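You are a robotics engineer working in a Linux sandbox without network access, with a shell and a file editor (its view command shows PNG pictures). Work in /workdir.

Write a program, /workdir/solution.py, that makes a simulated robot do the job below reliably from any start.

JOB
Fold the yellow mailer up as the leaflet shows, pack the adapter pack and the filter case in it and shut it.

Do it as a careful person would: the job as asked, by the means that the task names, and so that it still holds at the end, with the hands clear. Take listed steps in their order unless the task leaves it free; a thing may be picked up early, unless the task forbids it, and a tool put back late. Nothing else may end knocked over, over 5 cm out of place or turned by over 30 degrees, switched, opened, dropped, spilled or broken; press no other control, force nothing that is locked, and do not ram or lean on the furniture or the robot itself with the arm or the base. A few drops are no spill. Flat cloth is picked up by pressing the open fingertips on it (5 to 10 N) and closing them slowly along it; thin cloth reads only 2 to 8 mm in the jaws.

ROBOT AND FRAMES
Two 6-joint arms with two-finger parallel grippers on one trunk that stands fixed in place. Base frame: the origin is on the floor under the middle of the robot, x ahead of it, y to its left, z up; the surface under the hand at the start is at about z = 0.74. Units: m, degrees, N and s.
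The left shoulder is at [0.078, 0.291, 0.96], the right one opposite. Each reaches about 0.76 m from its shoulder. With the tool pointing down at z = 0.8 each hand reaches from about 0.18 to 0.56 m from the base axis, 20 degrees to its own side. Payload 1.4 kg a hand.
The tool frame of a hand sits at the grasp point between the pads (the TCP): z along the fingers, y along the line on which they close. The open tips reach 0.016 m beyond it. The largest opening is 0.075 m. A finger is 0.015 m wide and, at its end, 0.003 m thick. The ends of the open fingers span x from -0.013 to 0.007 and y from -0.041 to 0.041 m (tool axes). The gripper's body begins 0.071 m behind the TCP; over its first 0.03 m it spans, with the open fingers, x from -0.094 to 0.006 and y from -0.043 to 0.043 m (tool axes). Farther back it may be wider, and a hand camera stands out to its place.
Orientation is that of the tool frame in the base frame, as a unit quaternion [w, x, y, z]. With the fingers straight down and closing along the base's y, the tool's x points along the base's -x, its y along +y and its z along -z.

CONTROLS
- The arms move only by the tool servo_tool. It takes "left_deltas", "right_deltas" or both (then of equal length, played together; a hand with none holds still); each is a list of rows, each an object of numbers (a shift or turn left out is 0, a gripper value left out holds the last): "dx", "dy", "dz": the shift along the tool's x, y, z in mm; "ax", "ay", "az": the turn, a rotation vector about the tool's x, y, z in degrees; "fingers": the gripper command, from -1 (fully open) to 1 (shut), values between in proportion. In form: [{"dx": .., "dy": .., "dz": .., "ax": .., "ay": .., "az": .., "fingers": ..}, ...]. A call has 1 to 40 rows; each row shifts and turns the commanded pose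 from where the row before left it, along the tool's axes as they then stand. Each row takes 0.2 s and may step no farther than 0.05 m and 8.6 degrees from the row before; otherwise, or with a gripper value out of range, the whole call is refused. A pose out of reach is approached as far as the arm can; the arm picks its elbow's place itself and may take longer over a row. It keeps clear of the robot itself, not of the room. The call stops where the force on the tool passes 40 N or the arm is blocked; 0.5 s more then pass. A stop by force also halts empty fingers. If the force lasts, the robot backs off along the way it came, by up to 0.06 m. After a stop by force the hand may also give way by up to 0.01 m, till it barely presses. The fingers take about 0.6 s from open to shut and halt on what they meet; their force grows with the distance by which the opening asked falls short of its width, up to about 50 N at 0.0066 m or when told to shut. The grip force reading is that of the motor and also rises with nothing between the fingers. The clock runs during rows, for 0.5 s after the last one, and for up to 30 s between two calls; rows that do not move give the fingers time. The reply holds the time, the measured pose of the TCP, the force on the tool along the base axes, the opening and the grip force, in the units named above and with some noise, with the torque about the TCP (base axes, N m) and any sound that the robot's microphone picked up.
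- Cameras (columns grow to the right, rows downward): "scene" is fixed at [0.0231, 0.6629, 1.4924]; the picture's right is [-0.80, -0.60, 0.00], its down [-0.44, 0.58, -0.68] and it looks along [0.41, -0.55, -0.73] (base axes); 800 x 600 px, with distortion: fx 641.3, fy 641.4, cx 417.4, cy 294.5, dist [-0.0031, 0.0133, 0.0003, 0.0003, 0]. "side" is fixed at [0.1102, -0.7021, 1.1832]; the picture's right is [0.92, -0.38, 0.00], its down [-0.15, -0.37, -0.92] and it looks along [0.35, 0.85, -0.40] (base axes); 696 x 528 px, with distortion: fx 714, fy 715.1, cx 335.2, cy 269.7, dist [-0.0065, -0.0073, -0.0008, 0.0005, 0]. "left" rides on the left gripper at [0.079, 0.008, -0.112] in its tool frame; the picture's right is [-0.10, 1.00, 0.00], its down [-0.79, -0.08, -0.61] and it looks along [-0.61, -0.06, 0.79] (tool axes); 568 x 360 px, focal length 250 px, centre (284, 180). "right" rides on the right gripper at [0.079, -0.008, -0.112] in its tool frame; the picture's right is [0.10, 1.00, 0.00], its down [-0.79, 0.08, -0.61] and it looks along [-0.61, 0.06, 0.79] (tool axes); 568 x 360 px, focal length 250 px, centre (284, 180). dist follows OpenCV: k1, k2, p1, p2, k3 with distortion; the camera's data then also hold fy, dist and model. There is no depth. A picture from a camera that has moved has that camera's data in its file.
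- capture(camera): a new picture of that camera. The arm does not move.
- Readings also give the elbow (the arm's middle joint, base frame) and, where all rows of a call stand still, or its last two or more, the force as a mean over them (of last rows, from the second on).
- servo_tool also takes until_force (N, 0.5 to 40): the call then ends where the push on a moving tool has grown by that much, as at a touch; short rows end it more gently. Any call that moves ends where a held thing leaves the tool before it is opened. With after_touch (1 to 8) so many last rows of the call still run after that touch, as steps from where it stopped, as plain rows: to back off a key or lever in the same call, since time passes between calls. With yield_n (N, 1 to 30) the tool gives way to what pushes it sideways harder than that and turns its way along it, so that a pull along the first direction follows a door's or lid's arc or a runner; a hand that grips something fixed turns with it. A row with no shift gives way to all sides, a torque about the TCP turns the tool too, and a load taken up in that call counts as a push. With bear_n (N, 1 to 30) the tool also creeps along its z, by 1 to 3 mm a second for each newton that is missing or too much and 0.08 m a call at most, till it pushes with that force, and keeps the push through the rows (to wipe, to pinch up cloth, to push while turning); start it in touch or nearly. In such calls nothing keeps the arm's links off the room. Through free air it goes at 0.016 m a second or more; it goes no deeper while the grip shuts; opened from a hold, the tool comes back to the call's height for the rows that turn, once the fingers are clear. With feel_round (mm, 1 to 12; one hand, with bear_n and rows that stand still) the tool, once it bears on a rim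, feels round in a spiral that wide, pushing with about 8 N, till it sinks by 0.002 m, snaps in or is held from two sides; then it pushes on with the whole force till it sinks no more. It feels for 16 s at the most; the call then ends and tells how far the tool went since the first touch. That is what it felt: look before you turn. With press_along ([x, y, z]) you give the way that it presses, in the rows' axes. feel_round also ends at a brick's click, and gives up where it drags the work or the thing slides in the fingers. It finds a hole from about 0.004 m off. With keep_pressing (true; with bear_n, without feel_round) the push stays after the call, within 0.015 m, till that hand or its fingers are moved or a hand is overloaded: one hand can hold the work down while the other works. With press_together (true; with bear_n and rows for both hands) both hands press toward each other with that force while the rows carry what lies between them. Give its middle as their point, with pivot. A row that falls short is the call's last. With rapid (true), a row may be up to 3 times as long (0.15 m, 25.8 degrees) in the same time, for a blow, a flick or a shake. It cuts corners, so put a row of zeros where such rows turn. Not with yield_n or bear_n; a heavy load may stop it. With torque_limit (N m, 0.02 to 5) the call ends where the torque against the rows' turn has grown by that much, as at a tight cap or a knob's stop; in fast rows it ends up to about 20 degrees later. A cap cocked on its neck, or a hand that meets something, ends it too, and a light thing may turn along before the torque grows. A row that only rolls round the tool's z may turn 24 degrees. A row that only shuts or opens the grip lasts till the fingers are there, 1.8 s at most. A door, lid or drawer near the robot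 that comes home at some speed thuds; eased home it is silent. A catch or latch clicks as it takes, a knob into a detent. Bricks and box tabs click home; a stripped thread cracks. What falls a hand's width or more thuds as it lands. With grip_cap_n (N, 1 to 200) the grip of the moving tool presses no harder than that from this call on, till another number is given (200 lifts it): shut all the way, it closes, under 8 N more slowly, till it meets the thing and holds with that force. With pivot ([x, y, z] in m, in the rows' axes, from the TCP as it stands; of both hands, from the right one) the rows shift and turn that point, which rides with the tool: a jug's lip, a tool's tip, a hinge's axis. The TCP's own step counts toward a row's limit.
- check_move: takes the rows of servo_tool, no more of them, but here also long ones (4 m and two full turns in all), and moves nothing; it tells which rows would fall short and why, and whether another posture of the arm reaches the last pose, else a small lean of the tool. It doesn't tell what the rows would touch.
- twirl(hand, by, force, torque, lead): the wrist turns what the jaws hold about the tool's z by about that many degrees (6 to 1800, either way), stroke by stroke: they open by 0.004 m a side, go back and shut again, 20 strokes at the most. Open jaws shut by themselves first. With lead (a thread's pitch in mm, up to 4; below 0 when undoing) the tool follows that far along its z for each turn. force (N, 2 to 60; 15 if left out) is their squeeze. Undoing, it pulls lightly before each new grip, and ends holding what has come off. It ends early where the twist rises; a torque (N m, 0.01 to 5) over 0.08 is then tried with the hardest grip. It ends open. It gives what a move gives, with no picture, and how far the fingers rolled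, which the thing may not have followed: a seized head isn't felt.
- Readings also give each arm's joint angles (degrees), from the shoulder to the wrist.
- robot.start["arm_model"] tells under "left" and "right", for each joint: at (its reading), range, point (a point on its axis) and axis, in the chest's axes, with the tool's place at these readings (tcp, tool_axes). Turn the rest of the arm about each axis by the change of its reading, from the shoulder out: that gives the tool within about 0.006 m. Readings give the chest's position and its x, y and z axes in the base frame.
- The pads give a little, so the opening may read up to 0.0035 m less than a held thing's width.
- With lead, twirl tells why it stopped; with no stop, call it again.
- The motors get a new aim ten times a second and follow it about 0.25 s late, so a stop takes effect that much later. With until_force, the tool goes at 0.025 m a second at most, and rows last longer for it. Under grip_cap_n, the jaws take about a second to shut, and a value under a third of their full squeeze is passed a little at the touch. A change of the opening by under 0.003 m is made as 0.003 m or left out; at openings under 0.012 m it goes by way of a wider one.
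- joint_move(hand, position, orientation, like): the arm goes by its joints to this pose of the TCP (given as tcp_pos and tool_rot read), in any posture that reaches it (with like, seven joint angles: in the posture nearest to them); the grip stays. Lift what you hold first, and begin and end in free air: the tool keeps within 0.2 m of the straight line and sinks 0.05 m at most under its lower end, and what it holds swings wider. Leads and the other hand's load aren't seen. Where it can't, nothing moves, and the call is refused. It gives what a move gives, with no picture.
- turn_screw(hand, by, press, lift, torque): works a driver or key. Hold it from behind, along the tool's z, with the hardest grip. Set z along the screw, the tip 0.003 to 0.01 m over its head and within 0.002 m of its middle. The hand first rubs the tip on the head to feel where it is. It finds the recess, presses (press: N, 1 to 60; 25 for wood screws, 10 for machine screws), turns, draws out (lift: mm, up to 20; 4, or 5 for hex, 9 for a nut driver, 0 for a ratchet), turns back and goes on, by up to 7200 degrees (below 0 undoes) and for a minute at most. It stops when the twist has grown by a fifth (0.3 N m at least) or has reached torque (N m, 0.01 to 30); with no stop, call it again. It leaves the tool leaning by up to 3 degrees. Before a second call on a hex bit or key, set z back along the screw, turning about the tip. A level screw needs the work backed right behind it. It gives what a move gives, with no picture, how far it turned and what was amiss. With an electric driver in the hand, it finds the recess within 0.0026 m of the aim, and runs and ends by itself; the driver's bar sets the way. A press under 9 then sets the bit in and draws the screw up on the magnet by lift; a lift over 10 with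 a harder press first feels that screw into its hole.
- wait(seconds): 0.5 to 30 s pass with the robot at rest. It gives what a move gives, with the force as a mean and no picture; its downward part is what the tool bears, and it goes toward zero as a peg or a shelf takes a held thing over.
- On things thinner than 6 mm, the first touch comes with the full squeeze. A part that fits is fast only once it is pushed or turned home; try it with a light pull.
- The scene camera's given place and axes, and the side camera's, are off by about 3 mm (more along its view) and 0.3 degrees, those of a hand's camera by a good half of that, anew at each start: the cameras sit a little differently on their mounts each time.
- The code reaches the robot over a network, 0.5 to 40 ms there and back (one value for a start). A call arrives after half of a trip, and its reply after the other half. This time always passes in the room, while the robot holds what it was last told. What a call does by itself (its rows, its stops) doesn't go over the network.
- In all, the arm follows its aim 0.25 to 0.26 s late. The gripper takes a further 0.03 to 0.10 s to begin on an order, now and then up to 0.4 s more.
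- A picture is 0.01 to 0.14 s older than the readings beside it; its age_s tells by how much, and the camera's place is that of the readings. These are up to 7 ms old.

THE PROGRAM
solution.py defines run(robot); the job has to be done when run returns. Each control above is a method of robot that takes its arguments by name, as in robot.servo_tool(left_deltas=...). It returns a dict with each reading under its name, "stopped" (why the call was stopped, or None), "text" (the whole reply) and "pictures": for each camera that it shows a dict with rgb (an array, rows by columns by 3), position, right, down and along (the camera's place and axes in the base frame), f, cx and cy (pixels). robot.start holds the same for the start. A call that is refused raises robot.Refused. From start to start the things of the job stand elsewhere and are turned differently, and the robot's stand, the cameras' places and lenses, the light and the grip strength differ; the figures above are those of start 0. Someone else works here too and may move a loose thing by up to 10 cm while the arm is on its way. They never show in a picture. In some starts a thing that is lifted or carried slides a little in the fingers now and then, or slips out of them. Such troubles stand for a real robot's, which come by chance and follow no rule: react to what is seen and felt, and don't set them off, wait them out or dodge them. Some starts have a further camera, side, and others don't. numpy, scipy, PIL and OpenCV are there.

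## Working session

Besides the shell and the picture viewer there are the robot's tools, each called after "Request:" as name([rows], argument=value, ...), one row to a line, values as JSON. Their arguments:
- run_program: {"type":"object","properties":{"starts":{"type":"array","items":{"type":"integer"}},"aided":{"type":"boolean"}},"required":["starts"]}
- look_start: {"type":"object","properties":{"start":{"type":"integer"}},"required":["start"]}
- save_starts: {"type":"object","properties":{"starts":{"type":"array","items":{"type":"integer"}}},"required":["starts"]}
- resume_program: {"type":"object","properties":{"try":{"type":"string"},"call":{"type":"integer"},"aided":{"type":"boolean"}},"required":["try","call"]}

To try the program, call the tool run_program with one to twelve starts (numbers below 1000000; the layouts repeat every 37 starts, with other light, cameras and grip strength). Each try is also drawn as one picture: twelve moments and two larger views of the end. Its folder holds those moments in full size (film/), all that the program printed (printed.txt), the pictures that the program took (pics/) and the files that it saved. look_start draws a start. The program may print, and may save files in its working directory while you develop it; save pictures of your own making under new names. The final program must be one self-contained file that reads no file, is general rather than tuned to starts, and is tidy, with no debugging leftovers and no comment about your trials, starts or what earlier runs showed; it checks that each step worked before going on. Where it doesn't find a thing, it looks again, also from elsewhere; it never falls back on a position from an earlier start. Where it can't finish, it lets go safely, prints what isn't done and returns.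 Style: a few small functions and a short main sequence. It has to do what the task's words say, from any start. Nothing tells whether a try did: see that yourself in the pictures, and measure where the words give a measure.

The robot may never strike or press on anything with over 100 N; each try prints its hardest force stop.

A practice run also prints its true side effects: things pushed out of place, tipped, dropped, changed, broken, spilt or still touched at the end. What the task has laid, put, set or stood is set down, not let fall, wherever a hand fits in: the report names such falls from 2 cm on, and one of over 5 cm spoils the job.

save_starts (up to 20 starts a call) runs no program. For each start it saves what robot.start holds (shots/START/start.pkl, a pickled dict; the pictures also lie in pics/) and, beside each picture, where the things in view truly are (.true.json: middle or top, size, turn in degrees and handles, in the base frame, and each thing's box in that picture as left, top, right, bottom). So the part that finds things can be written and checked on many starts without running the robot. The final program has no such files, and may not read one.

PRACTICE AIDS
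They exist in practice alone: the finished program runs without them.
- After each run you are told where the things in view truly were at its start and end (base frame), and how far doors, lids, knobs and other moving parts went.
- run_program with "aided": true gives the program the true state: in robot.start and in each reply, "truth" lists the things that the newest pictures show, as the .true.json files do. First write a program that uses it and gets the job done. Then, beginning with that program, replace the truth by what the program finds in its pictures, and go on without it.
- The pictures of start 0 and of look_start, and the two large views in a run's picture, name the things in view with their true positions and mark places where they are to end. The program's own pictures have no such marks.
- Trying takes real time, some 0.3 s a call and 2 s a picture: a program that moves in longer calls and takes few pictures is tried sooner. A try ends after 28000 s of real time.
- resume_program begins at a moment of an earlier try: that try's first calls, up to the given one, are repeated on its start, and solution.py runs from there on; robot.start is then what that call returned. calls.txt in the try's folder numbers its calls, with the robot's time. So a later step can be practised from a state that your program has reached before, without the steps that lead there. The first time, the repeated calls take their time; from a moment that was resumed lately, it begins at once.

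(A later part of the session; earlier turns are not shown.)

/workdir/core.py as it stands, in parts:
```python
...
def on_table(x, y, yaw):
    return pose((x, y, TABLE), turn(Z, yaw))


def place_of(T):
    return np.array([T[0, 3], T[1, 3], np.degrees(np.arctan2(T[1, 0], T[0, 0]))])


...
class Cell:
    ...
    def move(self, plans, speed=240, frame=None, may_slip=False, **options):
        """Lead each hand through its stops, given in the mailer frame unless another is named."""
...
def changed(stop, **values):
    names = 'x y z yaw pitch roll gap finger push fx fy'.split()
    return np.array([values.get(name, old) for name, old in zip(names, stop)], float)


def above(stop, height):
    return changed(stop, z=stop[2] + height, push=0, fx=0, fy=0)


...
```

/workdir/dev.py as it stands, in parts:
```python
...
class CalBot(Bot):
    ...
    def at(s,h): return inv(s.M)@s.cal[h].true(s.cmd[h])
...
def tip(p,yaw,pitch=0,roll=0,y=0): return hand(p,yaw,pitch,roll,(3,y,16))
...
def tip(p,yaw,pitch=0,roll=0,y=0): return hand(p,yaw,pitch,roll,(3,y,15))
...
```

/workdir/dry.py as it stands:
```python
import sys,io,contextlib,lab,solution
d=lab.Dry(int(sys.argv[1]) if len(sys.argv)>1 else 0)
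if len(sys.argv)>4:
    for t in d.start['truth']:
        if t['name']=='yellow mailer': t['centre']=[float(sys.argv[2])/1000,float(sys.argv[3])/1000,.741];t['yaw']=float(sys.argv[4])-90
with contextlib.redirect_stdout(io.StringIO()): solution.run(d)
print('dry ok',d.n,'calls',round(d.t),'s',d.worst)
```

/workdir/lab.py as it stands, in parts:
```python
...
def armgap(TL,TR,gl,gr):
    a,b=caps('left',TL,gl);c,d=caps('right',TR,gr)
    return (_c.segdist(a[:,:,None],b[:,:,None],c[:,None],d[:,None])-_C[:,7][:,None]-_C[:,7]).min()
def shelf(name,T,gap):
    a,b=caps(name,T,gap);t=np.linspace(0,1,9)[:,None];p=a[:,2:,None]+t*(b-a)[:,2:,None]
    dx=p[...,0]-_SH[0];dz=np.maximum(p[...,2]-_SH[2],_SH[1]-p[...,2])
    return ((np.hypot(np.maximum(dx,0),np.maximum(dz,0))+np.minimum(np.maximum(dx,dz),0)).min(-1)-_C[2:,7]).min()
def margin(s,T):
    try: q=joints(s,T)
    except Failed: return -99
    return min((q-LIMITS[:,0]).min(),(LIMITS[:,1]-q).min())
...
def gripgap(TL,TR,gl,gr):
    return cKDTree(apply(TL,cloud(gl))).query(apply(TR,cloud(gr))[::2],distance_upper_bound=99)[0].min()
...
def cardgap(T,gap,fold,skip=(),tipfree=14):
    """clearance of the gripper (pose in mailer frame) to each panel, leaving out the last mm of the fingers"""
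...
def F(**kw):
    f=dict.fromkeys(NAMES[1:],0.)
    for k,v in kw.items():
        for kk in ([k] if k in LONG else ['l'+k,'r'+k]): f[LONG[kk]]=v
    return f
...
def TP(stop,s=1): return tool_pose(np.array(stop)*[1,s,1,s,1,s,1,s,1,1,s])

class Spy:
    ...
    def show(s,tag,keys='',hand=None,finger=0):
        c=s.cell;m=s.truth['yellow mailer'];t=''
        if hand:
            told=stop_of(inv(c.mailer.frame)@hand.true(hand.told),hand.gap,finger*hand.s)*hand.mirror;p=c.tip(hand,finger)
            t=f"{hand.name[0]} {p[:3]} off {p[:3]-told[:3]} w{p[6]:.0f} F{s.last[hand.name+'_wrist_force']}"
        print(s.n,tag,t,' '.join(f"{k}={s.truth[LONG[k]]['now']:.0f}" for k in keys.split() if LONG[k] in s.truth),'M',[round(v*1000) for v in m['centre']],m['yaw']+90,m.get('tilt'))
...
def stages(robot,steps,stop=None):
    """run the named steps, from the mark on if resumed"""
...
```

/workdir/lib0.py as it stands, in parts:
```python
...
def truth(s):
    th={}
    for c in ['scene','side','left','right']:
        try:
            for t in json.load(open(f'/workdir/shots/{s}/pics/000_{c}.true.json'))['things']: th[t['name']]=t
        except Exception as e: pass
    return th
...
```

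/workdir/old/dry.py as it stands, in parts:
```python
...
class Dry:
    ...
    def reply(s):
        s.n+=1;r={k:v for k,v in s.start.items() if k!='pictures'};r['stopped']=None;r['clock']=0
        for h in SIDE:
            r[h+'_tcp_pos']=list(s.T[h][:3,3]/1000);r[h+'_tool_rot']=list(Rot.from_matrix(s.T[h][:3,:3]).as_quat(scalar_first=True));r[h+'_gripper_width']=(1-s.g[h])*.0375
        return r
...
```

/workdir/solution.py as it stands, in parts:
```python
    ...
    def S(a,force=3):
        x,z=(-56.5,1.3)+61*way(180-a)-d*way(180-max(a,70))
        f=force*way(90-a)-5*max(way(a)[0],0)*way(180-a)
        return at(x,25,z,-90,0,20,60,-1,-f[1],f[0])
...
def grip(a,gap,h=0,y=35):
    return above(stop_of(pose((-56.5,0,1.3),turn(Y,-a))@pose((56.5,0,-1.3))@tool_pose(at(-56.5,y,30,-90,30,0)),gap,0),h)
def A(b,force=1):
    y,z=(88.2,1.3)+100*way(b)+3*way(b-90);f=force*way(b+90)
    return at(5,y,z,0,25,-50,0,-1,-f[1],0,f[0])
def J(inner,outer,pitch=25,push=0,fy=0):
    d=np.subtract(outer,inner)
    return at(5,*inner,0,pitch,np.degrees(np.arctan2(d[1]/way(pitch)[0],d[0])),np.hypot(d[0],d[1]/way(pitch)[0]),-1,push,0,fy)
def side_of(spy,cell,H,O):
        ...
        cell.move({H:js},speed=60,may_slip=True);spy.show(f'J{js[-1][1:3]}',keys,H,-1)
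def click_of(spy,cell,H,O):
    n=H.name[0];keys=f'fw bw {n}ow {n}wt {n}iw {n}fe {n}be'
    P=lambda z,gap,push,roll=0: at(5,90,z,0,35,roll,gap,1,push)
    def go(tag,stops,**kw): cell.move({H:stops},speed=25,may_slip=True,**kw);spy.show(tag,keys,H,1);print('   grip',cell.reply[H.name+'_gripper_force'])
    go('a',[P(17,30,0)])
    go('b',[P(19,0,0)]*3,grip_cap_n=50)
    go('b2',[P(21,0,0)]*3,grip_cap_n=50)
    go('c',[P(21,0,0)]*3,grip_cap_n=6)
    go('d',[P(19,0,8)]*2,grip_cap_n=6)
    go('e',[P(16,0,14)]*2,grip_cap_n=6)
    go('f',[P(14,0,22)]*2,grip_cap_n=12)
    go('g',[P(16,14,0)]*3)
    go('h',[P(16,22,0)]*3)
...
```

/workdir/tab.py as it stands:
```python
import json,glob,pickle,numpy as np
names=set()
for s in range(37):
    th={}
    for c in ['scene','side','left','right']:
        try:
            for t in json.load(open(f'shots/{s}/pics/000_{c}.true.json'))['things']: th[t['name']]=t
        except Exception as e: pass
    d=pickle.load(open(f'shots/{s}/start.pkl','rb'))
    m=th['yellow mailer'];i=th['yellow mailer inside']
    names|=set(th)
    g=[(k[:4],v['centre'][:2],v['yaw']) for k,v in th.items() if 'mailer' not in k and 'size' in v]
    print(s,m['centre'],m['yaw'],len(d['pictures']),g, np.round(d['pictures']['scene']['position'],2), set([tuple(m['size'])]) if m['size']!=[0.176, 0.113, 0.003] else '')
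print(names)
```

Request:
resume_program(try="runs/054_start0", call=109, aided=true)

```text
start 0: the program ran to its end; ended at 275 s after 9 calls; force stops 0; side effects: mailer front is still touched; mailer left side is still touched; picture: runs/056_start0/film.png
truly, at the start (base frame, m): yellow mailer middle [0.395, 0.176, 0.741], turned -80.0 degrees; adapter pack middle [0.385, -0.105, 0.753], turned -3.0 degrees; yellow mailer inside top [0.399, 0.177, 0.743], turned -80.0 degrees; filter case middle [0.379, -0.195, 0.752], turned -3.0 degrees; goods tray middle [0.382, -0.15, 0.746], turned -3.0 degrees; yellow mailer right inner wall middle [0.427, -0.007, 0.741], turned to 0.0 degrees (shut 90.0, open 0.0); yellow mailer right front ear middle [0.33, 0.053, 0.741], turned to -0.0 degrees (shut 90.0, open 0.0); yellow mailer right wall top middle [0.422, 0.026, 0.741], turned to 0.0 degrees (shut 90.0, open 0.0); yellow mailer right outer wall middle [0.416, 0.059, 0.741], turned to -0.0 degrees (shut 90.0, open 0.0); yellow mailer front wall middle [0.309, 0.161, 0.741], turned to 0.0 degrees (shut 90.0, open 0.0); yellow mailer left front ear middle [0.291, 0.269, 0.741], turned to -0.0 degrees (shut 90.0, open 0.0); yellow mailer left outer wall middle [0.374, 0.293, 0.741], turned to -0.0 degrees (shut 90.0, open 0.0); yellow mailer right back ear middle [0.498, 0.083, 0.741], turned to 0.0 degrees (shut 90.0, open 0.0); yellow mailer back wall middle [0.481, 0.191, 0.741], turned to -0.0 degrees (shut 90.0, open 0.0); yellow mailer left wall top middle [0.368, 0.327, 0.741], turned to 0.0 degrees (shut 90.0, open 0.0); yellow mailer left inner wall middle [0.362, 0.359, 0.741], turned to 0.0 degrees (shut 90.0, open 0.0)
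truly, at the end (base frame, m): yellow mailer middle [0.394, 0.171, 0.741], turned -80.0 degrees; adapter pack middle [0.385, -0.106, 0.753], turned -3.0 degrees; yellow mailer inside top [0.398, 0.172, 0.743], turned -80.0 degrees; filter case middle [0.379, -0.195, 0.752], turned -3.0 degrees; yellow mailer left inner wall middle [0.38, 0.251, 0.774], turned to 98.9 degrees (shut 90.0, open 0.0); yellow mailer left outer wall middle [0.378, 0.258, 0.772], turned to 89.6 degrees (shut 90.0, open 0.0); yellow mailer left wall top middle [0.379, 0.255, 0.803], turned to 80.3 degrees (shut 90.0, open 0.0); yellow mailer left back ear middle [0.411, 0.261, 0.771], turned to 89.5 degrees (shut 90.0, open 0.0); yellow mailer front wall middle [0.338, 0.161, 0.772], turned to 90.4 degrees (shut 90.0, open 0.0); yellow mailer right front ear middle [0.378, 0.081, 0.77], turned to 87.0 degrees (shut 90.0, open 0.0); yellow mailer back wall middle [0.45, 0.181, 0.772], turned to 88.1 degrees (shut 90.0, open 0.0); yellow mailer right back ear middle [0.441, 0.091, 0.771], turned to 85.0 degrees (shut 90.0, open 0.0); yellow mailer right outer wall middle [0.415, 0.054, 0.742], turned to 0.9 degrees (shut 90.0, open 0.0); yellow mailer left lid wing middle [0.435, 0.28, 0.858], turned to 3.6 degrees (shut 90.0, open 0.0); yellow mailer right wall top middle [0.421, 0.021, 0.743], turned to 1.3 degrees (shut 90.0, open 0.0); yellow mailer lid middle [0.454, 0.182, 0.857], turned to -1.2 degrees (shut 90.0, open 0.0)
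truly, parts that move: yellow mailer right inner wall turns from 90 (shut) to 0 (open) degrees: 0 at the start, 0 to 0 on the way, 0 at the end; yellow mailer right front ear turns from 90 (shut) to 0 (open) degrees: -0 at the start, -0 to 87 on the way, 87 at the end; yellow mailer right wall top turns from 90 (shut) to 0 (open) degrees: 0 at the start, 0 to 1.9 on the way, 1.3 at the end; yellow mailer right outer wall turns from 90 (shut) to 0 (open) degrees: -0 at the start, -0 to 4.3 on the way, 0.9 at the end; yellow mailer front wall turns from 90 (shut) to 0 (open) degrees: 0 at the start, 0 to 90.4 on the way, 90.4 at the end; yellow mailer left front ear turns from 90 (shut) to 0 (open) degrees: -0 at the start, -0 to 89.6 on the way, 89.5 at the end; yellow mailer left outer wall turns from 90 (shut) to 0 (open) degrees: -0 at the start, -0 to 89.9 on the way, 89.6 at the end; yellow mailer right back ear turns from 90 (shut) to 0 (open) degrees: 0 at the start, 0 to 85 on the way, 85 at the end
resumed at side1 109
110 a l [ 8.9 88.4 18.3] off [ 3.9 -1.6  1.3] w30 F[-1.7, 0.7, 3.0] fw=90 bw=86 low=90 lwt=98 liw=59 lfe=90 lbe=90 M [396, 168, 741] 8.0 0
   grip 0.8
111 b l [ 9.2 90.9 20.1] off [4.2 0.9 1.1] w9 F[0.4, -1.7, 0.4] fw=90 bw=86 low=90 lwt=71 liw=109 lfe=90 lbe=90 M [396, 169, 742] 9.0 0
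   grip 50.3
112 b2 l [ 8.1 91.8 20.5] off [ 3.1  1.8 -0.5] w9 F[2.4, -2.2, -4.3] fw=90 bw=86 low=90 lwt=71 liw=109 lfe=90 lbe=90 M [395, 170, 741] 9.0 0
   grip 49.9
113 c l [ 7.8 92.3 20.6] off [ 2.8  2.3 -0.4] w9 F[2.1, -0.6, -4.4] fw=90 bw=86 low=90 lwt=71 liw=109 lfe=90 lbe=90 M [395, 170, 742] 9.0 0
   grip 9.1
114 d l [ 5.8 93.1 18.9] off [15.3 -1.4  7.8] w9 F[-1.8, 0.4, 8.2] fw=90 bw=86 low=90 lwt=74 liw=106 lfe=90 lbe=90 M [395, 170, 741] 10.0 0
   grip 8.9
  ~ 115 heard: click, click
  ! 115 heard click, click
115 e l [ 4.5 93.5 14. ] off [25.  -4.6 11.2] w9 F[1.2, -1.8, 7.4] fw=90 bw=88 low=90 lwt=80 liw=100 lfe=90 lbe=90 M [395, 171, 741] 10.0 0
   grip 4.8
116 f l [ 2.4 93.7 10.7] off [37.8 -9.1 16.3] w9 F[0.5, -1.1, 12.6] fw=90 bw=88 low=90 lwt=80 liw=100 lfe=90 lbe=90 M [394, 171, 741] 10.0 0
   grip 9.0
117 g l [ 4.8 92.  15.1] off [-0.2  2.  -0.9] w13 F[3.4, -0.5, -1.8] fw=90 bw=88 low=90 lwt=80 liw=99 lfe=90 lbe=90 M [394, 171, 741] 10.0 0
   grip 0.2
118 h l [ 4.7 91.9 14.7] off [-0.3  1.9 -1.3] w23 F[-1.2, 1.6, 0.5] fw=90 bw=88 low=90 lwt=80 liw=99 lfe=90 lbe=90 M [394, 171, 741] 10.0 0
   grip 0.4
MARK click1 call 118 t=275.1
```

```bash
cd /workdir && python - <<'E'
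import re
s=open('solution.py').read()
a=s.index("def click_of");
s=s[:a]+'''def P(z,gap,push=0,roll=0): return at(5,90,z,0,35,roll,gap,1,push)
def click_of(spy,cell,H,O):
    n=H.name[0];keys=f'fw bw {n}ow {n}wt {n}iw {n}fe {n}be'
    def go(tag,stops,**kw): cell.move({H:stops},speed=50,may_slip=True,**kw);spy.show(tag,keys,H,1);print('   grip',cell.reply[H.name+'_gripper_force'])
    go('a',[P(17,30)])
    go('b',[P(19,0)]*3,grip_cap_n=50)
    go('c',[P(19,0)]*3+[P(15,0,14)]*3,grip_cap_n=6)
def click1(spy,cell,L,R): click_of(spy,cell,L,R)
def side1(spy,cell,L,R): side_of(spy,cell,L,R)
def roll_of(spy,cell,H):
    n=H.name[0];keys=f'fw bw {n}ow {n}wt {n}iw {n}fe {n}be'
    cell.move({H:[A(b) for b in (20,35,50,65,80,92)]},speed=120);spy.show('A',keys,H,-1)
    for js in ([J((86,103),(130,48)),J((74,98),(108,44),fy=-2),J((64,84),(90,42),fy=-3)],[J((69,70),(90,42),25,3,-3),J((69,61),(90,40),25,5,-3)],[J((63,48),(90,38),30,3,-2),J((62,38),(90,38),35,2,-1)]):
        cell.move({H:js},speed=60,may_slip=True);spy.show(f'J{js[-1][1:3]}',keys,H,-1)
def side2(spy,cell,L,R):
    keys='fw bw row rwt riw rfe rbe lwt liw';u=changed(A(10,0),z=30)
    cell.move({L:[P(15,0,5)]*3},grip_cap_n=40)
    g=grip(0,40)
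    cell.move({R:[g,g,above(g,45),changed(above(g,70),y=90),at(-20,200,110,0,25,-50,0,-1),changed(u,y=238,z=40)]});spy.show('R off',keys,L,1)
    t0=cell.tip(L,1)
    cell.move({L:[P(20,0,0,-15)]*2},speed=100);spy.show('tilt',keys,L,1);print(spy.truth['right inner wall']['centre'])
    cell.move({R:[changed(u,y=230),u]},speed=120)
    cell.move({L:[P(15,0)]*3,R:[A(10,0)]},speed=100)
    cell.move({L:[P(15,0,10)]*2},speed=50);spy.show('down',keys,L,1);print(t0[:6],cell.tip(L,1)[:6],place_of(cell.mailer.frame))
    roll_of(spy,cell,R)
def click2(spy,cell,L,R): click_of(spy,cell,R,L)
def run(robot): stages(robot,[cal,caught,front,back1,back2,ears1,ears2,side1,click1,side2,click2])
'''
open('solution.py','w').write(s)
E
python dry.py 0 2>&1 | tail -8
```

```text
!! 1 cal 6 grip,arm,shelf,limL,limR [  inf 139.8 172.    2.7  15.1] rows [0 0 0 0 0] [19. 16. 92. 72. 90. 19.]
dry ok 103 calls 244 s [14.2 21.2 28.9  2.7 15.1]
```

Request:
resume_program(try="runs/054_start0", call=109, aided=true)

```text
start 0: the program ran to its end; ended at 290 s after 17 calls; force stops 0; side effects: mailer right side is still touched; mailer right inner is still touched; mailer left side is still touched; mailer left inner is still touched; mailer right dust is still touched; picture: runs/057_start0/film.png
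truly, at the start (base frame, m): yellow mailer middle [0.395, 0.176, 0.741], turned -80.0 degrees; adapter pack middle [0.385, -0.105, 0.753], turned -3.0 degrees; yellow mailer inside top [0.399, 0.177, 0.743], turned -80.0 degrees; filter case middle [0.379, -0.195, 0.752], turned -3.0 degrees; goods tray middle [0.382, -0.15, 0.746], turned -3.0 degrees; yellow mailer right inner wall middle [0.427, -0.007, 0.741], turned to 0.0 degrees (shut 90.0, open 0.0); yellow mailer right front ear middle [0.33, 0.053, 0.741], turned to -0.0 degrees (shut 90.0, open 0.0); yellow mailer right wall top middle [0.422, 0.026, 0.741], turned to 0.0 degrees (shut 90.0, open 0.0); yellow mailer right outer wall middle [0.416, 0.059, 0.741], turned to -0.0 degrees (shut 90.0, open 0.0); yellow mailer front wall middle [0.309, 0.161, 0.741], turned to 0.0 degrees (shut 90.0, open 0.0); yellow mailer left front ear middle [0.291, 0.269, 0.741], turned to -0.0 degrees (shut 90.0, open 0.0); yellow mailer left outer wall middle [0.374, 0.293, 0.741], turned to -0.0 degrees (shut 90.0, open 0.0); yellow mailer right back ear middle [0.498, 0.083, 0.741], turned to 0.0 degrees (shut 90.0, open 0.0); yellow mailer back wall middle [0.481, 0.191, 0.741], turned to -0.0 degrees (shut 90.0, open 0.0); yellow mailer left wall top middle [0.368, 0.327, 0.741], turned to 0.0 degrees (shut 90.0, open 0.0); yellow mailer left inner wall middle [0.362, 0.359, 0.741], turned to 0.0 degrees (shut 90.0, open 0.0)
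truly, at the end (base frame, m): yellow mailer middle [0.4, 0.179, 0.741], turned -77.0 degrees; adapter pack middle [0.385, -0.105, 0.753], turned -3.0 degrees; filter case middle [0.379, -0.195, 0.752], turned -3.0 degrees; yellow mailer left outer wall middle [0.38, 0.265, 0.772], turned to 89.9 degrees (shut 90.0, open 0.0); yellow mailer left inner wall middle [0.382, 0.258, 0.773], turned to 97.7 degrees (shut 90.0, open 0.0); yellow mailer right inner wall middle [0.419, 0.1, 0.775], turned to 108.7 degrees (shut 90.0, open 0.0); yellow mailer right outer wall middle [0.42, 0.093, 0.772], turned to 89.8 degrees (shut 90.0, open 0.0); yellow mailer right front ear middle [0.389, 0.089, 0.771], turned to 89.5 degrees (shut 90.0, open 0.0); yellow mailer right wall top middle [0.419, 0.096, 0.804], turned to 69.6 degrees (shut 90.0, open 0.0); yellow mailer left wall top middle [0.381, 0.261, 0.803], turned to 82.8 degrees (shut 90.0, open 0.0); yellow mailer left back ear middle [0.414, 0.269, 0.773], turned to 89.5 degrees (shut 90.0, open 0.0); yellow mailer right back ear middle [0.453, 0.104, 0.773], turned to 89.5 degrees (shut 90.0, open 0.0); yellow mailer front wall middle [0.345, 0.166, 0.772], turned to 90.3 degrees (shut 90.0, open 0.0); yellow mailer right lid wing middle [0.469, 0.106, 0.861], turned to 66.0 degrees (shut 90.0, open 0.0); yellow mailer back wall middle [0.458, 0.192, 0.772], turned to 85.3 degrees (shut 90.0, open 0.0); yellow mailer left lid wing middle [0.445, 0.291, 0.857], turned to 3.7 degrees (shut 90.0, open 0.0)
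truly, parts that move: yellow mailer right inner wall turns from 90 (shut) to 0 (open) degrees: 0 at the start, 0 to 108.7 on the way, 108.7 at the end; yellow mailer right front ear turns from 90 (shut) to 0 (open) degrees: -0 at the start, -0 to 90.1 on the way, 89.5 at the end; yellow mailer right wall top turns from 90 (shut) to 0 (open) degrees: 0 at the start, 0 to 97.9 on the way, 69.6 at the end; yellow mailer right outer wall turns from 90 (shut) to 0 (open) degrees: -0 at the start, -0 to 90.4 on the way, 89.8 at the end; yellow mailer front wall turns from 90 (shut) to 0 (open) degrees: 0 at the start, 0 to 90.4 on the way, 90.3 at the end; yellow mailer left front ear turns from 90 (shut) to 0 (open) degrees: -0 at the start, -0 to 89.6 on the way, 89.5 at the end; yellow mailer left outer wall turns from 90 (shut) to 0 (open) degrees: -0 at the start, -0 to 90 on the way, 89.9 at the end; yellow mailer right back ear turns from 90 (shut) to 0 (open) degrees: 0 at the start, 0 to 90.1 on the way, 89.5 at the end
resumed at side1 109
110 a l [ 9.6 88.3 19.2] off [ 4.6 -1.7  2.2] w28 F[-2.7, 1.1, 5.0] fw=90 bw=86 low=89 lwt=98 liw=60 lfe=90 lbe=89 M [396, 168, 741] 8.0 0
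   grip 1.4
111 b l [ 9.6 91.4 20.5] off [4.6 1.4 1.5] w9 F[0.7, -3.5, -1.5] fw=90 bw=86 low=90 lwt=70 liw=110 lfe=90 lbe=90 M [396, 169, 741] 9.0 0
   grip 49.3
  ~ 112 heard: click, click
  ! 112 heard click, click
112 c l [ 6.4 92.4 14.1] off [26.9 -5.7 12.2] w10 F[0.0, -0.5, 10.2] fw=90 bw=88 low=90 lwt=81 liw=99 lfe=90 lbe=90 M [395, 169, 741] 9.0 0
   grip 6.7
MARK click1 call 112 t=264.4
114 R off l [ 7.7 91.7 15.1] off [11.7 -1.2  5. ] w9 F[0.2, -0.7, 1.9] fw=90 bw=88 row=2 rwt=2 riw=2 rfe=87 rbe=85 lwt=82 liw=98 M [396, 170, 743] 10.0 1
115 tilt l [ 3.4 95.4 16.6] off [-1.6  5.4 -3.4] w9 F[1.7, -0.2, -0.1] fw=90 bw=88 row=2 rwt=1 riw=1 rfe=87 rbe=85 lwt=82 liw=98 M [379, 173, 761] 2.0 12
[0.387, -0.009, 0.803]
118 down l [ 6.7 94.3 14.6] off [19.8 -1.4  9.3] w9 F[0.2, -0.5, 8.5] fw=90 bw=88 row=13 rwt=10 riw=9 rfe=87 rbe=85 lwt=82 liw=98 M [394, 172, 742] 9.0 1
[ 7.7 91.7 15.1  0.  35.9 -0.9] [ 6.7 94.3 14.6 -1.  35.7 -0. ] [393.5 164.   10.4]
119 A r [  5.2  88.3 100.7] off [ 0.4  1.8 -1.6] w0 F[-5.5, -4.0, 0.9] fw=90 bw=88 row=86 rwt=6 riw=5 rfe=89 rbe=89 M [394, 172, 743] 9.0 1
120 J[64. 84.] r [ 8.1 65.1 85.6] off [ 3.6  3.4 -0.6] w53 F[-1.8, -6.0, 3.4] fw=90 bw=88 row=90 rwt=36 riw=12 rfe=90 rbe=90 M [395, 173, 742] 10.0 1
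121 J[69. 61.] r [10.1 65.  68.1] off [10.3 -6.3 14.9] w32 F[3.4, 0.7, 5.1] fw=90 bw=88 row=90 rwt=70 riw=10 rfe=90 rbe=90 M [395, 175, 741] 10.0 0
  !STOP 122 stopped in row 6 (right hand): the held thing left the tool; the commanded pose is now the measured one
123 J[62. 38.] r [ 7.7 59.6 39.4] off [ 5.3 -1.5  3.6] w26 F[0.2, 0.9, 0.7] fw=90 bw=88 row=89 rwt=98 riw=55 rfe=89 rbe=89 M [398, 178, 742] 12.0 0
MARK side2 call 123 t=284.5
124 a r [13.8 89.9 28.5] off [ 8.8 -0.1 11.5] w30 F[-4.5, -4.1, 13.2] fw=90 bw=88 row=89 rwt=98 riw=60 rfe=90 rbe=89 M [400, 178, 742] 13.0 0
   grip 1.6
125 b r [16.9 84.1 29.8] off [11.9 -5.9 10.8] w10 F[-3.1, -2.5, 6.2] fw=90 bw=88 row=90 rwt=70 riw=108 rfe=90 rbe=90 M [400, 179, 742] 13.0 0
   grip 39.1
126 c r [10.8 86.5 16.3] off [ 28.8 -18.2  21.2] w11 F[-0.5, 2.7, 10.7] fw=90 bw=88 row=90 rwt=70 riw=109 rfe=90 rbe=90 M [400, 179, 741] 13.0 0
   grip 6.9
MARK click2 call 126 t=289.7
```

```bash
cd /workdir && ls runs/057_start0/film && python -c "
import cv2,glob,numpy as np
f=sorted(glob.glob('runs/057_start0/film/*'))
im=cv2.imread(f[-1]);print(im.shape)
cv2.imwrite('v/a.png',cv2.resize(im[150:520,200:650],None,fx=2.2,fy=2.2))"; CARD="roll_of go side2" python dry.py 0 2>&1 | tail -22
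```

```text
00_257s.png
01_257s.png
02_271s.png
03_271s.png
04_271s.png
05_271s.png
06_285s.png
07_285s.png
08_285s.png
09_285s.png
10_290s.png
11_290s.png
(400, 640, 3)
!! 1 cal 6 grip,arm,shelf,limL,limR [  inf 139.8 172.    2.7  15.1] rows [0 0 0 0 0] [19. 16. 92. 72. 90. 19.]
  card 88 go 112 l:lfe=-10@1 l:lbe=3@1 / 1
  card 89 go 112 l:lfe=-10@0 l:lbe=3@0 / 3
  card 90 go 112 l:lfe=-18@3 l:lbe=3@0 l:fw=0@6 / 8
  card 91 side2 125 l:lfe=-19@0 / 2
  card 92 side2 127 r:fw=-13@0 / 19
  card 93 side2 129 l:lfe=-12@0 l:lbe=1@1 / 2
  card 95 side2 131 l:lfe=-13@0 l:lbe=2@0 / 3
  card 96 side2 132 l:lfe=-20@1 / 3
  card 98 roll_of 122 r:rbe=2@7 / 7
  card 99 roll_of 122 r:rbe=2@0 r:rlw=3@0 / 3
  card 100 roll_of 122 r:rbe=0@2 r:rfe=1@5 / 6
  card 101 go 112 r:rfe=-10@1 r:rbe=3@1 / 1
  card 102 go 112 r:rfe=-10@0 r:rbe=3@0 / 3
  card 103 go 112 r:rfe=-19@3 r:rbe=3@0 r:fw=-0@6 r:row=3@6 / 8
dry ok 103 calls 244 s [14.2 21.2 28.9  2.7 15.1]
```

View /workdir/runs/057_start0/film.png

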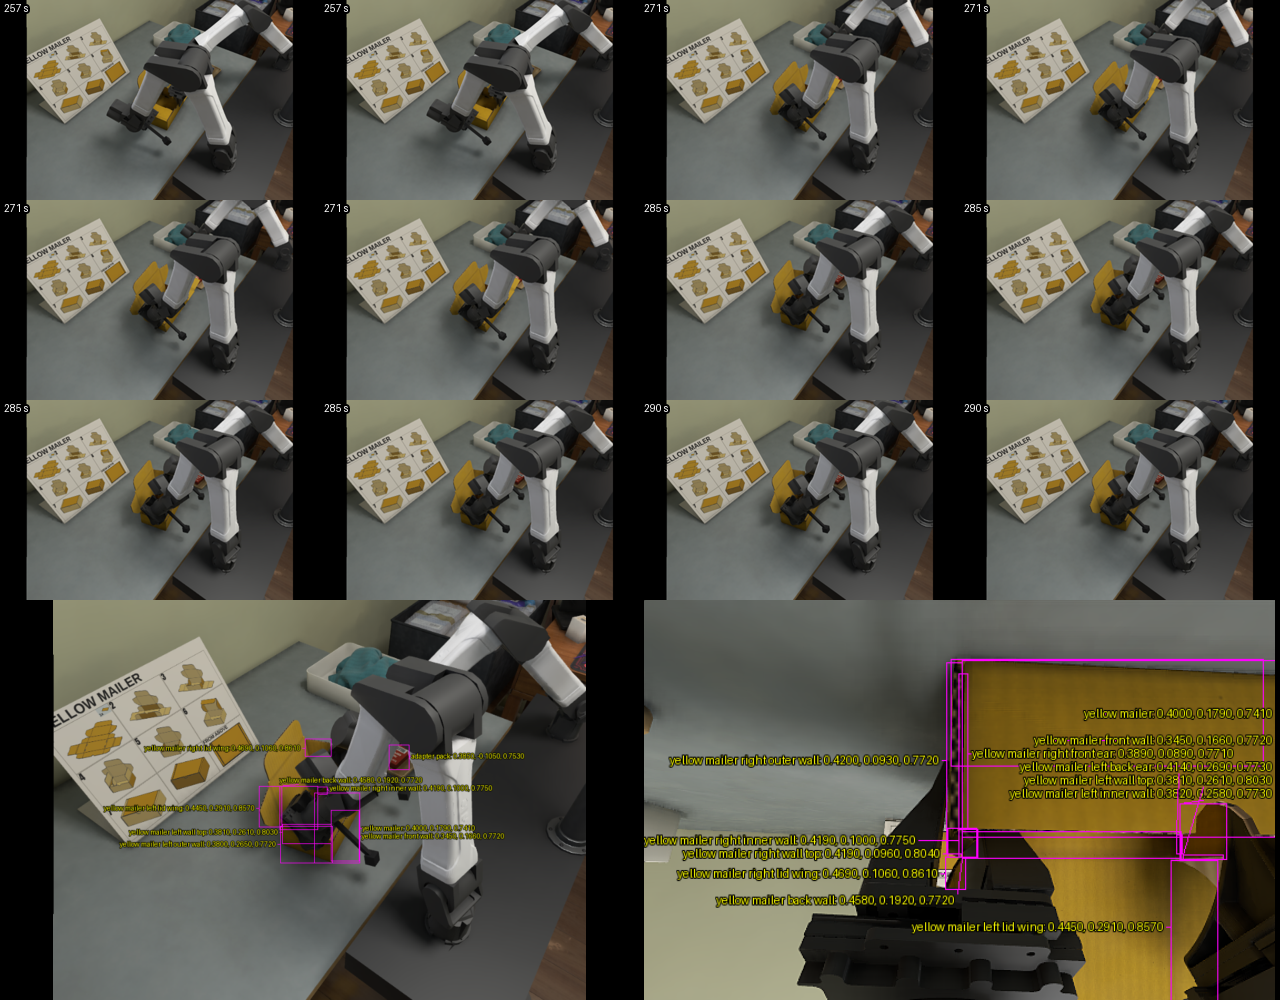

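```bash
cd /workdir && cat > p11.py <<'E'
from solution import *
import solution as S
fr=on_table(395,176,10)
for p,x in ((25,5),(30,0),(33,0),(36,0),(40,0)):
    def A(b):
        y,z=(88.2,1.3)+100*way(b)+3*way(b-90)
        return at(x,y,z,0,p,-50,0,-1)
    def J(i,o,pp=0): return changed(S.J(i,o,max(p,pp)),x=x)
    st=[changed(A(10),z=30,y=238),A(10),A(20),A(35),A(50),A(65),A(80),A(92),J((86,103),(130,48)),J((74,98),(108,44)),J((64,84),(90,42)),J((69,70),(90,42)),J((69,61),(90,40)),J((63,48),(90,38)),J((62,38),(90,38),35),changed(P(17,30),x=x,pitch=max(p,35))]
    f=F(fw=90,bw=90,fe=90,be=90)
    print(p,x)
    print(' wing',[round(cardgap(TP(s),s[6],f)['llw']) for s in st])
    print(' fw  ',[round(cardgap(TP(s),s[6],f)['fw']) for s in st])
    print(' bw  ',[round(cardgap(TP(s),s[6],f)['bw']) for s in st])
    print(' tab ',[round(cardgap(TP(s),s[6],f)['table']) for s in st])
    print(' grip',[round(min(99,gripgap(TP(s),TP(grip(0,0),-1),s[6],2))) for s in st])
    for fr in (on_table(395,176,10),on_table(395,270,10)):
      print(' limL',[round(margin(1,fr@TP(s))) for s in st],' limR',[round(margin(-1,fr@TP(s,-1))) for s in st])
      print(' shelf',round(min(shelf('left',fr@TP(s),s[6]) for s in st)),round(min(shelf('right',fr@TP(s,-1),s[6]) for s in st)),'arm',round(min(armgap(fr@TP(s),fr@TP(grip(0,0),-1),s[6],2) for s in st)),round(min(armgap(fr@TP(P(15,9)),fr@TP(s,-1),9,s[6]) for s in st)))
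E
python p11.py
```

```text
25 5
 wing [135, 92, 85, 72, 55, 38, 23, 11, 13, 2, -10, -22, -19, -16, 8, 8]
 fw   [170, 123, 120, 109, 97, 86, 77, 66, 69, 67, 60, 54, 50, 44, 31, 19]
 bw   [168, 119, 115, 105, 94, 84, 73, 67, 59, 39, 27, 32, 34, 37, 45, 42]
 tab  [35, 20, 37, 61, 81, 95, 104, 106, 52, 46, 44, 45, 45, 48, 48, 27]
 grip [99, 99, 99, 99, 99, 99, 99, 96, 94, 88, 90, 98, 92, 56, 21, 34]
 limL [36, 34, 34, 34, 34, 34, 34, 35, 30, 25, 25, 29, 38, 37, 31, 30]  limR [40, 44, 44, 45, 47, 48, 50, 52, 45, 40, 41, 46, 55, 71, 64, 65]
 shelf 52 91 arm 30 34
 limL [14, 30, 28, 28, 29, 32, 34, 34, 31, 27, 26, 29, 35, 44, 29, 28]  limR [47, 51, 51, 52, 53, 55, 57, 58, 52, 47, 48, 53, 59, 39, -99, 5]Traceback (most recent call last):
  File "/workdir/p11.py", line 19, in <module>
    print(' shelf',round(min(shelf('left',fr@TP(s),s[6]) for s in st)),round(min(shelf('right',fr@TP(s,-1),s[6]) for s in st)),'arm',round(min(armgap(fr@TP(s),fr@TP(grip(0,0),-1),s[6],2) for s in st)),round(min(armgap(fr@TP(P(15,9)),fr@TP(s,-1),9,s[6]) for s in st)))
                                                                             ~~~^^^^^^^^^^^^^^^^^^^^^^^^^^^^^^^^^^^^^^^^^^^^^
  File "/workdir/p11.py", line 19, in <genexpr>
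    print(' shelf',round(min(shelf('left',fr@TP(s),s[6]) for s in st)),round(min(shelf('right',fr@TP(s,-1),s[6]) for s in st)),'arm',round(min(armgap(fr@TP(s),fr@TP(grip(0,0),-1),s[6],2) for s in st)),round(min(armgap(fr@TP(P(15,9)),fr@TP(s,-1),9,s[6]) for s in st)))
                                                                                 ~~~~~^^^^^^^^^^^^^^^^^^^^^^^^^^
  File "/workdir/lab.py", line 19, in shelf
    a,b=caps(name,T,gap);t=np.linspace(0,1,9)[:,None];p=a[:,2:,None]+t*(b-a)[:,2:,None]
        ~~~~^^^^^^^^^^^^
  File "/workdir/lab.py", line 14, in caps
    def caps(name,T,gap): return _c.place(np.array([kin.chain(name,kin.ik(name,T))]),np.array([G(gap)]),_C)
                                                    ~~~~~~~~~^^^^^^^^^^^^^^^^^^^^^
  File "/workdir/kin.py", line 17, in chain
    steps=[((60,300*s,960),-s*Z,q[0]),((20,0,0),Y,q[1]),((0,0,264),Y,q[2]-90),((245,0,60),Y,q[3]),((74,0,0),s*Z,q[4]-90),((0,0,0),-s*X,q[5])]
                                ~^^^
TypeError: 'NoneType' object is not subscriptable
```

```bash
cd /workdir && sed -i 's/for fr in (on_table(395,176,10),on_table(395,270,10)):/for fr in (on_table(395,176,10),):/' p11.py && python p11.py | tail -32; python tab.py | head -45
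```

```text
30 0
 wing [135, 92, 87, 76, 60, 44, 30, 17, 21, 11, 2, -4, -7, -4, 13, 13]
 fw   [169, 121, 117, 106, 94, 82, 72, 63, 65, 63, 55, 48, 43, 37, 27, 15]
 bw   [169, 122, 118, 108, 98, 87, 78, 71, 59, 39, 28, 34, 38, 43, 50, 47]
 tab  [34, 20, 37, 60, 80, 95, 103, 105, 51, 46, 43, 44, 44, 47, 48, 27]
 grip [99, 99, 99, 99, 99, 99, 99, 93, 92, 85, 87, 96, 91, 56, 19, 31]
 limL [33, 32, 32, 32, 32, 32, 33, 34, 28, 23, 23, 27, 36, 31, 30, 29]  limR [41, 45, 45, 46, 48, 50, 52, 54, 46, 41, 42, 47, 56, 74, 64, 65]
 shelf 45 86 arm 29 35
33 0
 wing [135, 92, 88, 77, 61, 47, 33, 19, 24, 14, 4, -1, -3, 0, 13, 13]
 fw   [169, 121, 117, 106, 94, 82, 72, 63, 65, 62, 54, 47, 42, 35, 27, 15]
 bw   [170, 122, 118, 108, 98, 88, 78, 72, 58, 38, 26, 33, 37, 44, 50, 47]
 tab  [31, 17, 34, 58, 77, 92, 101, 103, 50, 45, 43, 44, 44, 46, 48, 27]
 grip [99, 99, 99, 99, 99, 99, 99, 94, 92, 85, 87, 97, 92, 57, 19, 31]
 limL [32, 31, 31, 31, 31, 31, 32, 34, 26, 21, 21, 26, 34, 28, 30, 29]  limR [41, 46, 46, 47, 49, 51, 53, 55, 46, 40, 41, 47, 56, 75, 64, 65]
 shelf 44 86 arm 29 35
36 0
 wing [135, 93, 89, 78, 62, 49, 36, 22, 27, 18, 8, 3, 2, 4, 15, 15]
 fw   [169, 121, 117, 106, 93, 81, 71, 62, 64, 62, 53, 46, 40, 32, 26, 14]
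 bw   [170, 122, 119, 109, 99, 89, 79, 73, 58, 37, 25, 32, 36, 44, 51, 48]
 tab  [26, 12, 29, 53, 72, 87, 96, 98, 50, 45, 37, 39, 43, 45, 48, 27]
 grip [99, 99, 99, 99, 99, 99, 99, 94, 92, 85, 87, 98, 94, 58, 19, 31]
 limL [30, 29, 29, 29, 30, 30, 32, 33, 25, 20, 20, 24, 33, 25, 29, 28]  limR [41, 46, 47, 48, 50, 52, 54, 56, 45, 40, 41, 46, 55, 74, 64, 64]
 shelf 46 85 arm 29 36
40 0
 wing [135, 94, 90, 80, 64, 51, 38, 26, 31, 22, 12, 8, 7, 10, 23, 23]
 fw   [168, 120, 117, 106, 93, 81, 71, 61, 64, 61, 52, 44, 38, 29, 23, 9]
 bw   [170, 123, 119, 109, 100, 90, 80, 74, 58, 37, 22, 30, 35, 45, 53, 51]
 tab  [20, 5, 22, 46, 66, 80, 89, 91, 49, 37, 28, 29, 36, 45, 47, 26]
 grip [99, 99, 99, 99, 99, 99, 99, 94, 92, 86, 87, 99, 95, 60, 18, 29]
 limL [28, 27, 28, 28, 28, 29, 31, 32, 22, 18, 18, 22, 30, 22, 25, 24]  limR [41, 47, 47, 49, 51, 53, 56, 58, 45, 40, 41, 46, 55, 69, 61, 61]
 shelf 49 81 arm 30 40
0 [0.395, 0.176, 0.741] -80.0 4 [('adap', [0.385, -0.105], -3.0), ('filt', [0.379, -0.195], -3.0), ('good', [0.382, -0.15], -3.0)] [0.02 0.66 1.49] 
1 [0.32, 0.228, 0.741] -113.0 4 [('adap', [0.388, -0.13], -173.0), ('filt', [0.376, -0.041], -173.0)] [0.04 0.65 1.48] 
2 [0.417, 0.047, 0.741] -94.0 4 [('adap', [0.597, -0.298], 158.0), ('filt', [0.631, -0.215], 158.0)] [ 0.37 -0.78  1.53] 
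3 [0.515, 0.279, 0.741] -90.0 4 [('adap', [0.462, -0.115], 92.0), ('filt', [0.552, -0.112], 92.0), ('good', [0.507, -0.113], 92.0)] [ 0.54 -0.78  1.48] 
4 [0.317, 0.136, 0.741] -151.0 4 [('adap', [0.286, -0.217], 14.0), ('filt', [0.308, -0.305], 14.0), ('good', [0.297, -0.261], 14.0)] [-0.13  0.84  1.65] 
5 [0.488, 0.282, 0.741] -80.0 4 [('adap', [0.527, -0.118], 108.0), ('filt', [0.612, -0.089], 108.0)] [-0.15  0.61  1.9 ] 
6 [0.401, 0.219, 0.741] -87.0 4 [('adap', [0.326, -0.053], 76.0), ('filt', [0.414, -0.075], 76.0)] [0.   0.72 1.45] 
7 [0.469, 0.296, 0.741] -105.0 4 [('adap', [0.456, -0.083], -72.0), ('filt', [0.371, -0.111], -72.0), ('wash', [0.675, -0.328], 180.0)] [0.5  0.76 1.57] 
8 [0.346, 0.073, 0.741] -89.0 4 [('adap', [0.252, -0.227], 44.0), ('filt', [0.314, -0.291], 44.0), ('good', [0.283, -0.259], 44.0)] [ 0.36 -1.01  1.67] 
9 [0.389, 0.179, 0.741] -98.0 4 [('adap', [0.305, -0.13], 93.0), ('filt', [0.394, -0.126], 93.0)] [-0.01  0.66  1.44] 
10 [0.406, 0.107, 0.741] -61.0 4 [('adap', [0.429, -0.177], -106.0), ('filt', [0.343, -0.152], -106.0), ('good', [0.386, -0.164], -106.0)] [-0.02  0.74  1.35] 
11 [0.353, 0.088, 0.741] -95.0 4 [('adap', [0.471, -0.262], 155.0), ('filt', [0.509, -0.18], 155.0), ('good', [0.49, -0.221], 155.0)] [0.38 0.63 1.46] 
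12 [0.411, 0.013, 0.741] -83.0 4 [('adap', [0.29, -0.295], 73.0), ('filt', [0.376, -0.321], 73.0), ('good', [0.333, -0.308], 73.0)] [0.55 0.81 1.35] 
13 [0.33, 0.175, 0.741] -123.0 4 [('adap', [0.526, -0.135], -90.0), ('filt', [0.436, -0.135], -90.0)] [0.32 0.62 1.61] 
14 [0.306, 0.061, 0.741] -64.0 4 [('adap', [0.251, -0.255], 80.0), ('filt', [0.34, -0.271], 80.0), ('good', [0.295, -0.263], 80.0)] [0.81 0.37 1.6 ] 
15 [0.417, 0.052, 0.741] -146.0 4 [('adap', [0.485, -0.379], -107.0), ('filt', [0.399, -0.352], -107.0), ('good', [0.442, -0.366], -107.0)] [ 0.48 -1.09  1.8 ] 
16 [0.337, 0.166, 0.741] -92.0 4 [('adap', [0.298, -0.19], 34.0), ('filt', [0.349, -0.264], 34.0), ('good', [0.323, -0.227], 34.0)] [0.08 0.67 1.5 ] 
17 [0.366, 0.257, 0.741] -103.0 4 [('adap', [0.347, -0.202], 171.0), ('filt', [0.362, -0.113], 171.0)] [-0.    0.73  1.39] 
18 [0.438, 0.139, 0.741] -117.0 4 [('adap', [0.598, -0.159], -113.0), ('filt', [0.515, -0.124], -113.0)] [ 0.24 -0.57  1.62] 
19 [0.453, 0.165, 0.741] -54.0 4 [('adap', [0.422, -0.238], -129.0), ('filt', [0.352, -0.181], -129.0)] [ 0.2  -0.56  1.7 ] 
20 [0.402, 0.088, 0.741] -115.0 4 [('adap', [0.421, -0.221], -84.0), ('filt', [0.331, -0.23], -84.0)] [0.05 0.62 1.39] 
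21 [0.411, 0.141, 0.741] -121.0 4 [('adap', [0.388, -0.247], 0.0), ('filt', [0.389, -0.337], 0.0), ('good', [0.388, -0.292], 0.0), ('wash', [0.625, -0.528], 180.0)] [-0.43 -0.77  2.22] 
22 [0.467, 0.064, 0.741] -21.0 4 [('adap', [0.551, -0.239], -69.0), ('filt', [0.466, -0.271], -69.0), ('good', [0.508, -0.255], -69.0)] [0.91 0.58 1.55] 
23 [0.416, 0.181, 0.741] -84.0 4 [('adap', [0.428, -0.169], 6.0), ('filt', [0.437, -0.258], 6.0)] [ 0.2  -0.5   1.67] 
24 [0.452, 0.284, 0.741] -98.0 4 [('adap', [0.433, -0.116], -163.0), ('filt', [0.407, -0.03], -163.0)] [ 0.15 -0.43  1.67] 
25 [0.4, 0.303, 0.741] 140.0 4 [('adap', [0.432, -0.092], -56.0), ('filt', [0.358, -0.142], -56.0)] [-0.04  1.02  1.53] 
26 [0.467, 0.241, 0.741] -67.0 4 [('adap', [0.483, -0.104], -85.0), ('filt', [0.394, -0.112], -85.0)] [0.46 0.66 1.73] 
27 [0.364, 0.107, 0.741] -107.0 4 [('adap', [0.314, -0.3], -177.0), ('filt', [0.31, -0.21], -177.0), ('good', [0.312, -0.255], -177.0)] [-0.26  0.73  1.69] 
28 [0.341, 0.097, 0.741] -92.0 4 [('adap', [0.437, -0.265], 117.0), ('filt', [0.517, -0.224], 117.0)] [0.47 0.68 1.42] 
29 [0.458, 0.245, 0.741] -18.0 4 [('adap', [0.519, -0.089], 100.0), ('filt', [0.608, -0.074], 100.0)] [0.03 0.96 1.77] 
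30 [0.437, 0.189, 0.741] -118.0 4 [('adap', [0.453, -0.196], -171.0), ('filt', [0.438, -0.108], -171.0)] [0.09 0.61 1.48] 
31 [0.318, 0.261, 0.741] -56.0 4 [('adap', [0.538, -0.079], -115.0), ('filt', [0.456, -0.041], -115.0)] [0.   1.02 1.71] 
32 [0.444, 0.1, 0.741] -109.0 4 [('adap', [0.443, -0.251], 126.0), ('filt', [0.516, -0.199], 126.0), ('good', [0.479, -0.225], 126.0)] [ 0.33 -0.67  1.63] 
33 [0.301, 0.151, 0.741] -19.0 4 [('adap', [0.285, -0.273], 26.0), ('filt', [0.325, -0.353], 26.0)] [ 0.61 -0.82  1.39] 
34 [0.371, 0.017, 0.741] -87.0 4 [('adap', [0.537, -0.299], -126.0), ('filt', [0.463, -0.247], -126.0)] [ 0.21 -0.7   1.61] 
35 [0.454, 0.049, 0.741] -121.0 4 [('adap', [0.544, -0.286], 86.0), ('filt', [0.634, -0.292], 86.0)] [0.54 0.67 1.58] 
36 [0.461, 0.185, 0.741] -36.0 4 [('adap', [0.42, -0.226], 169.0), ('filt', [0.438, -0.137], 169.0)] [ 0.54 -0.79  1.45] 
{'washing basket', 'yellow mailer left outer wall', 'goods tray', 'yellow mailer', 'yellow mailer right lid wing', 'yellow mailer right wall top', 'yellow mailer left front ear', 'filter case', 'yellow mailer left inner wall', 'yellow mailer front wall', 'yellow mailer right back ear', 'yellow mailer left wall top', 'teal t-shirt', 'yellow mailer left lid wing', 'yellow mailer right outer wall', 'yellow mailer back wall', 'yellow mailer tuck flap', 'yellow mailer right front ear', 'yellow mailer right inner wall', 'yellow mailer inside', 'adapter pack', 'yellow mailer left back ear', 'yellow mailer lid'}
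```

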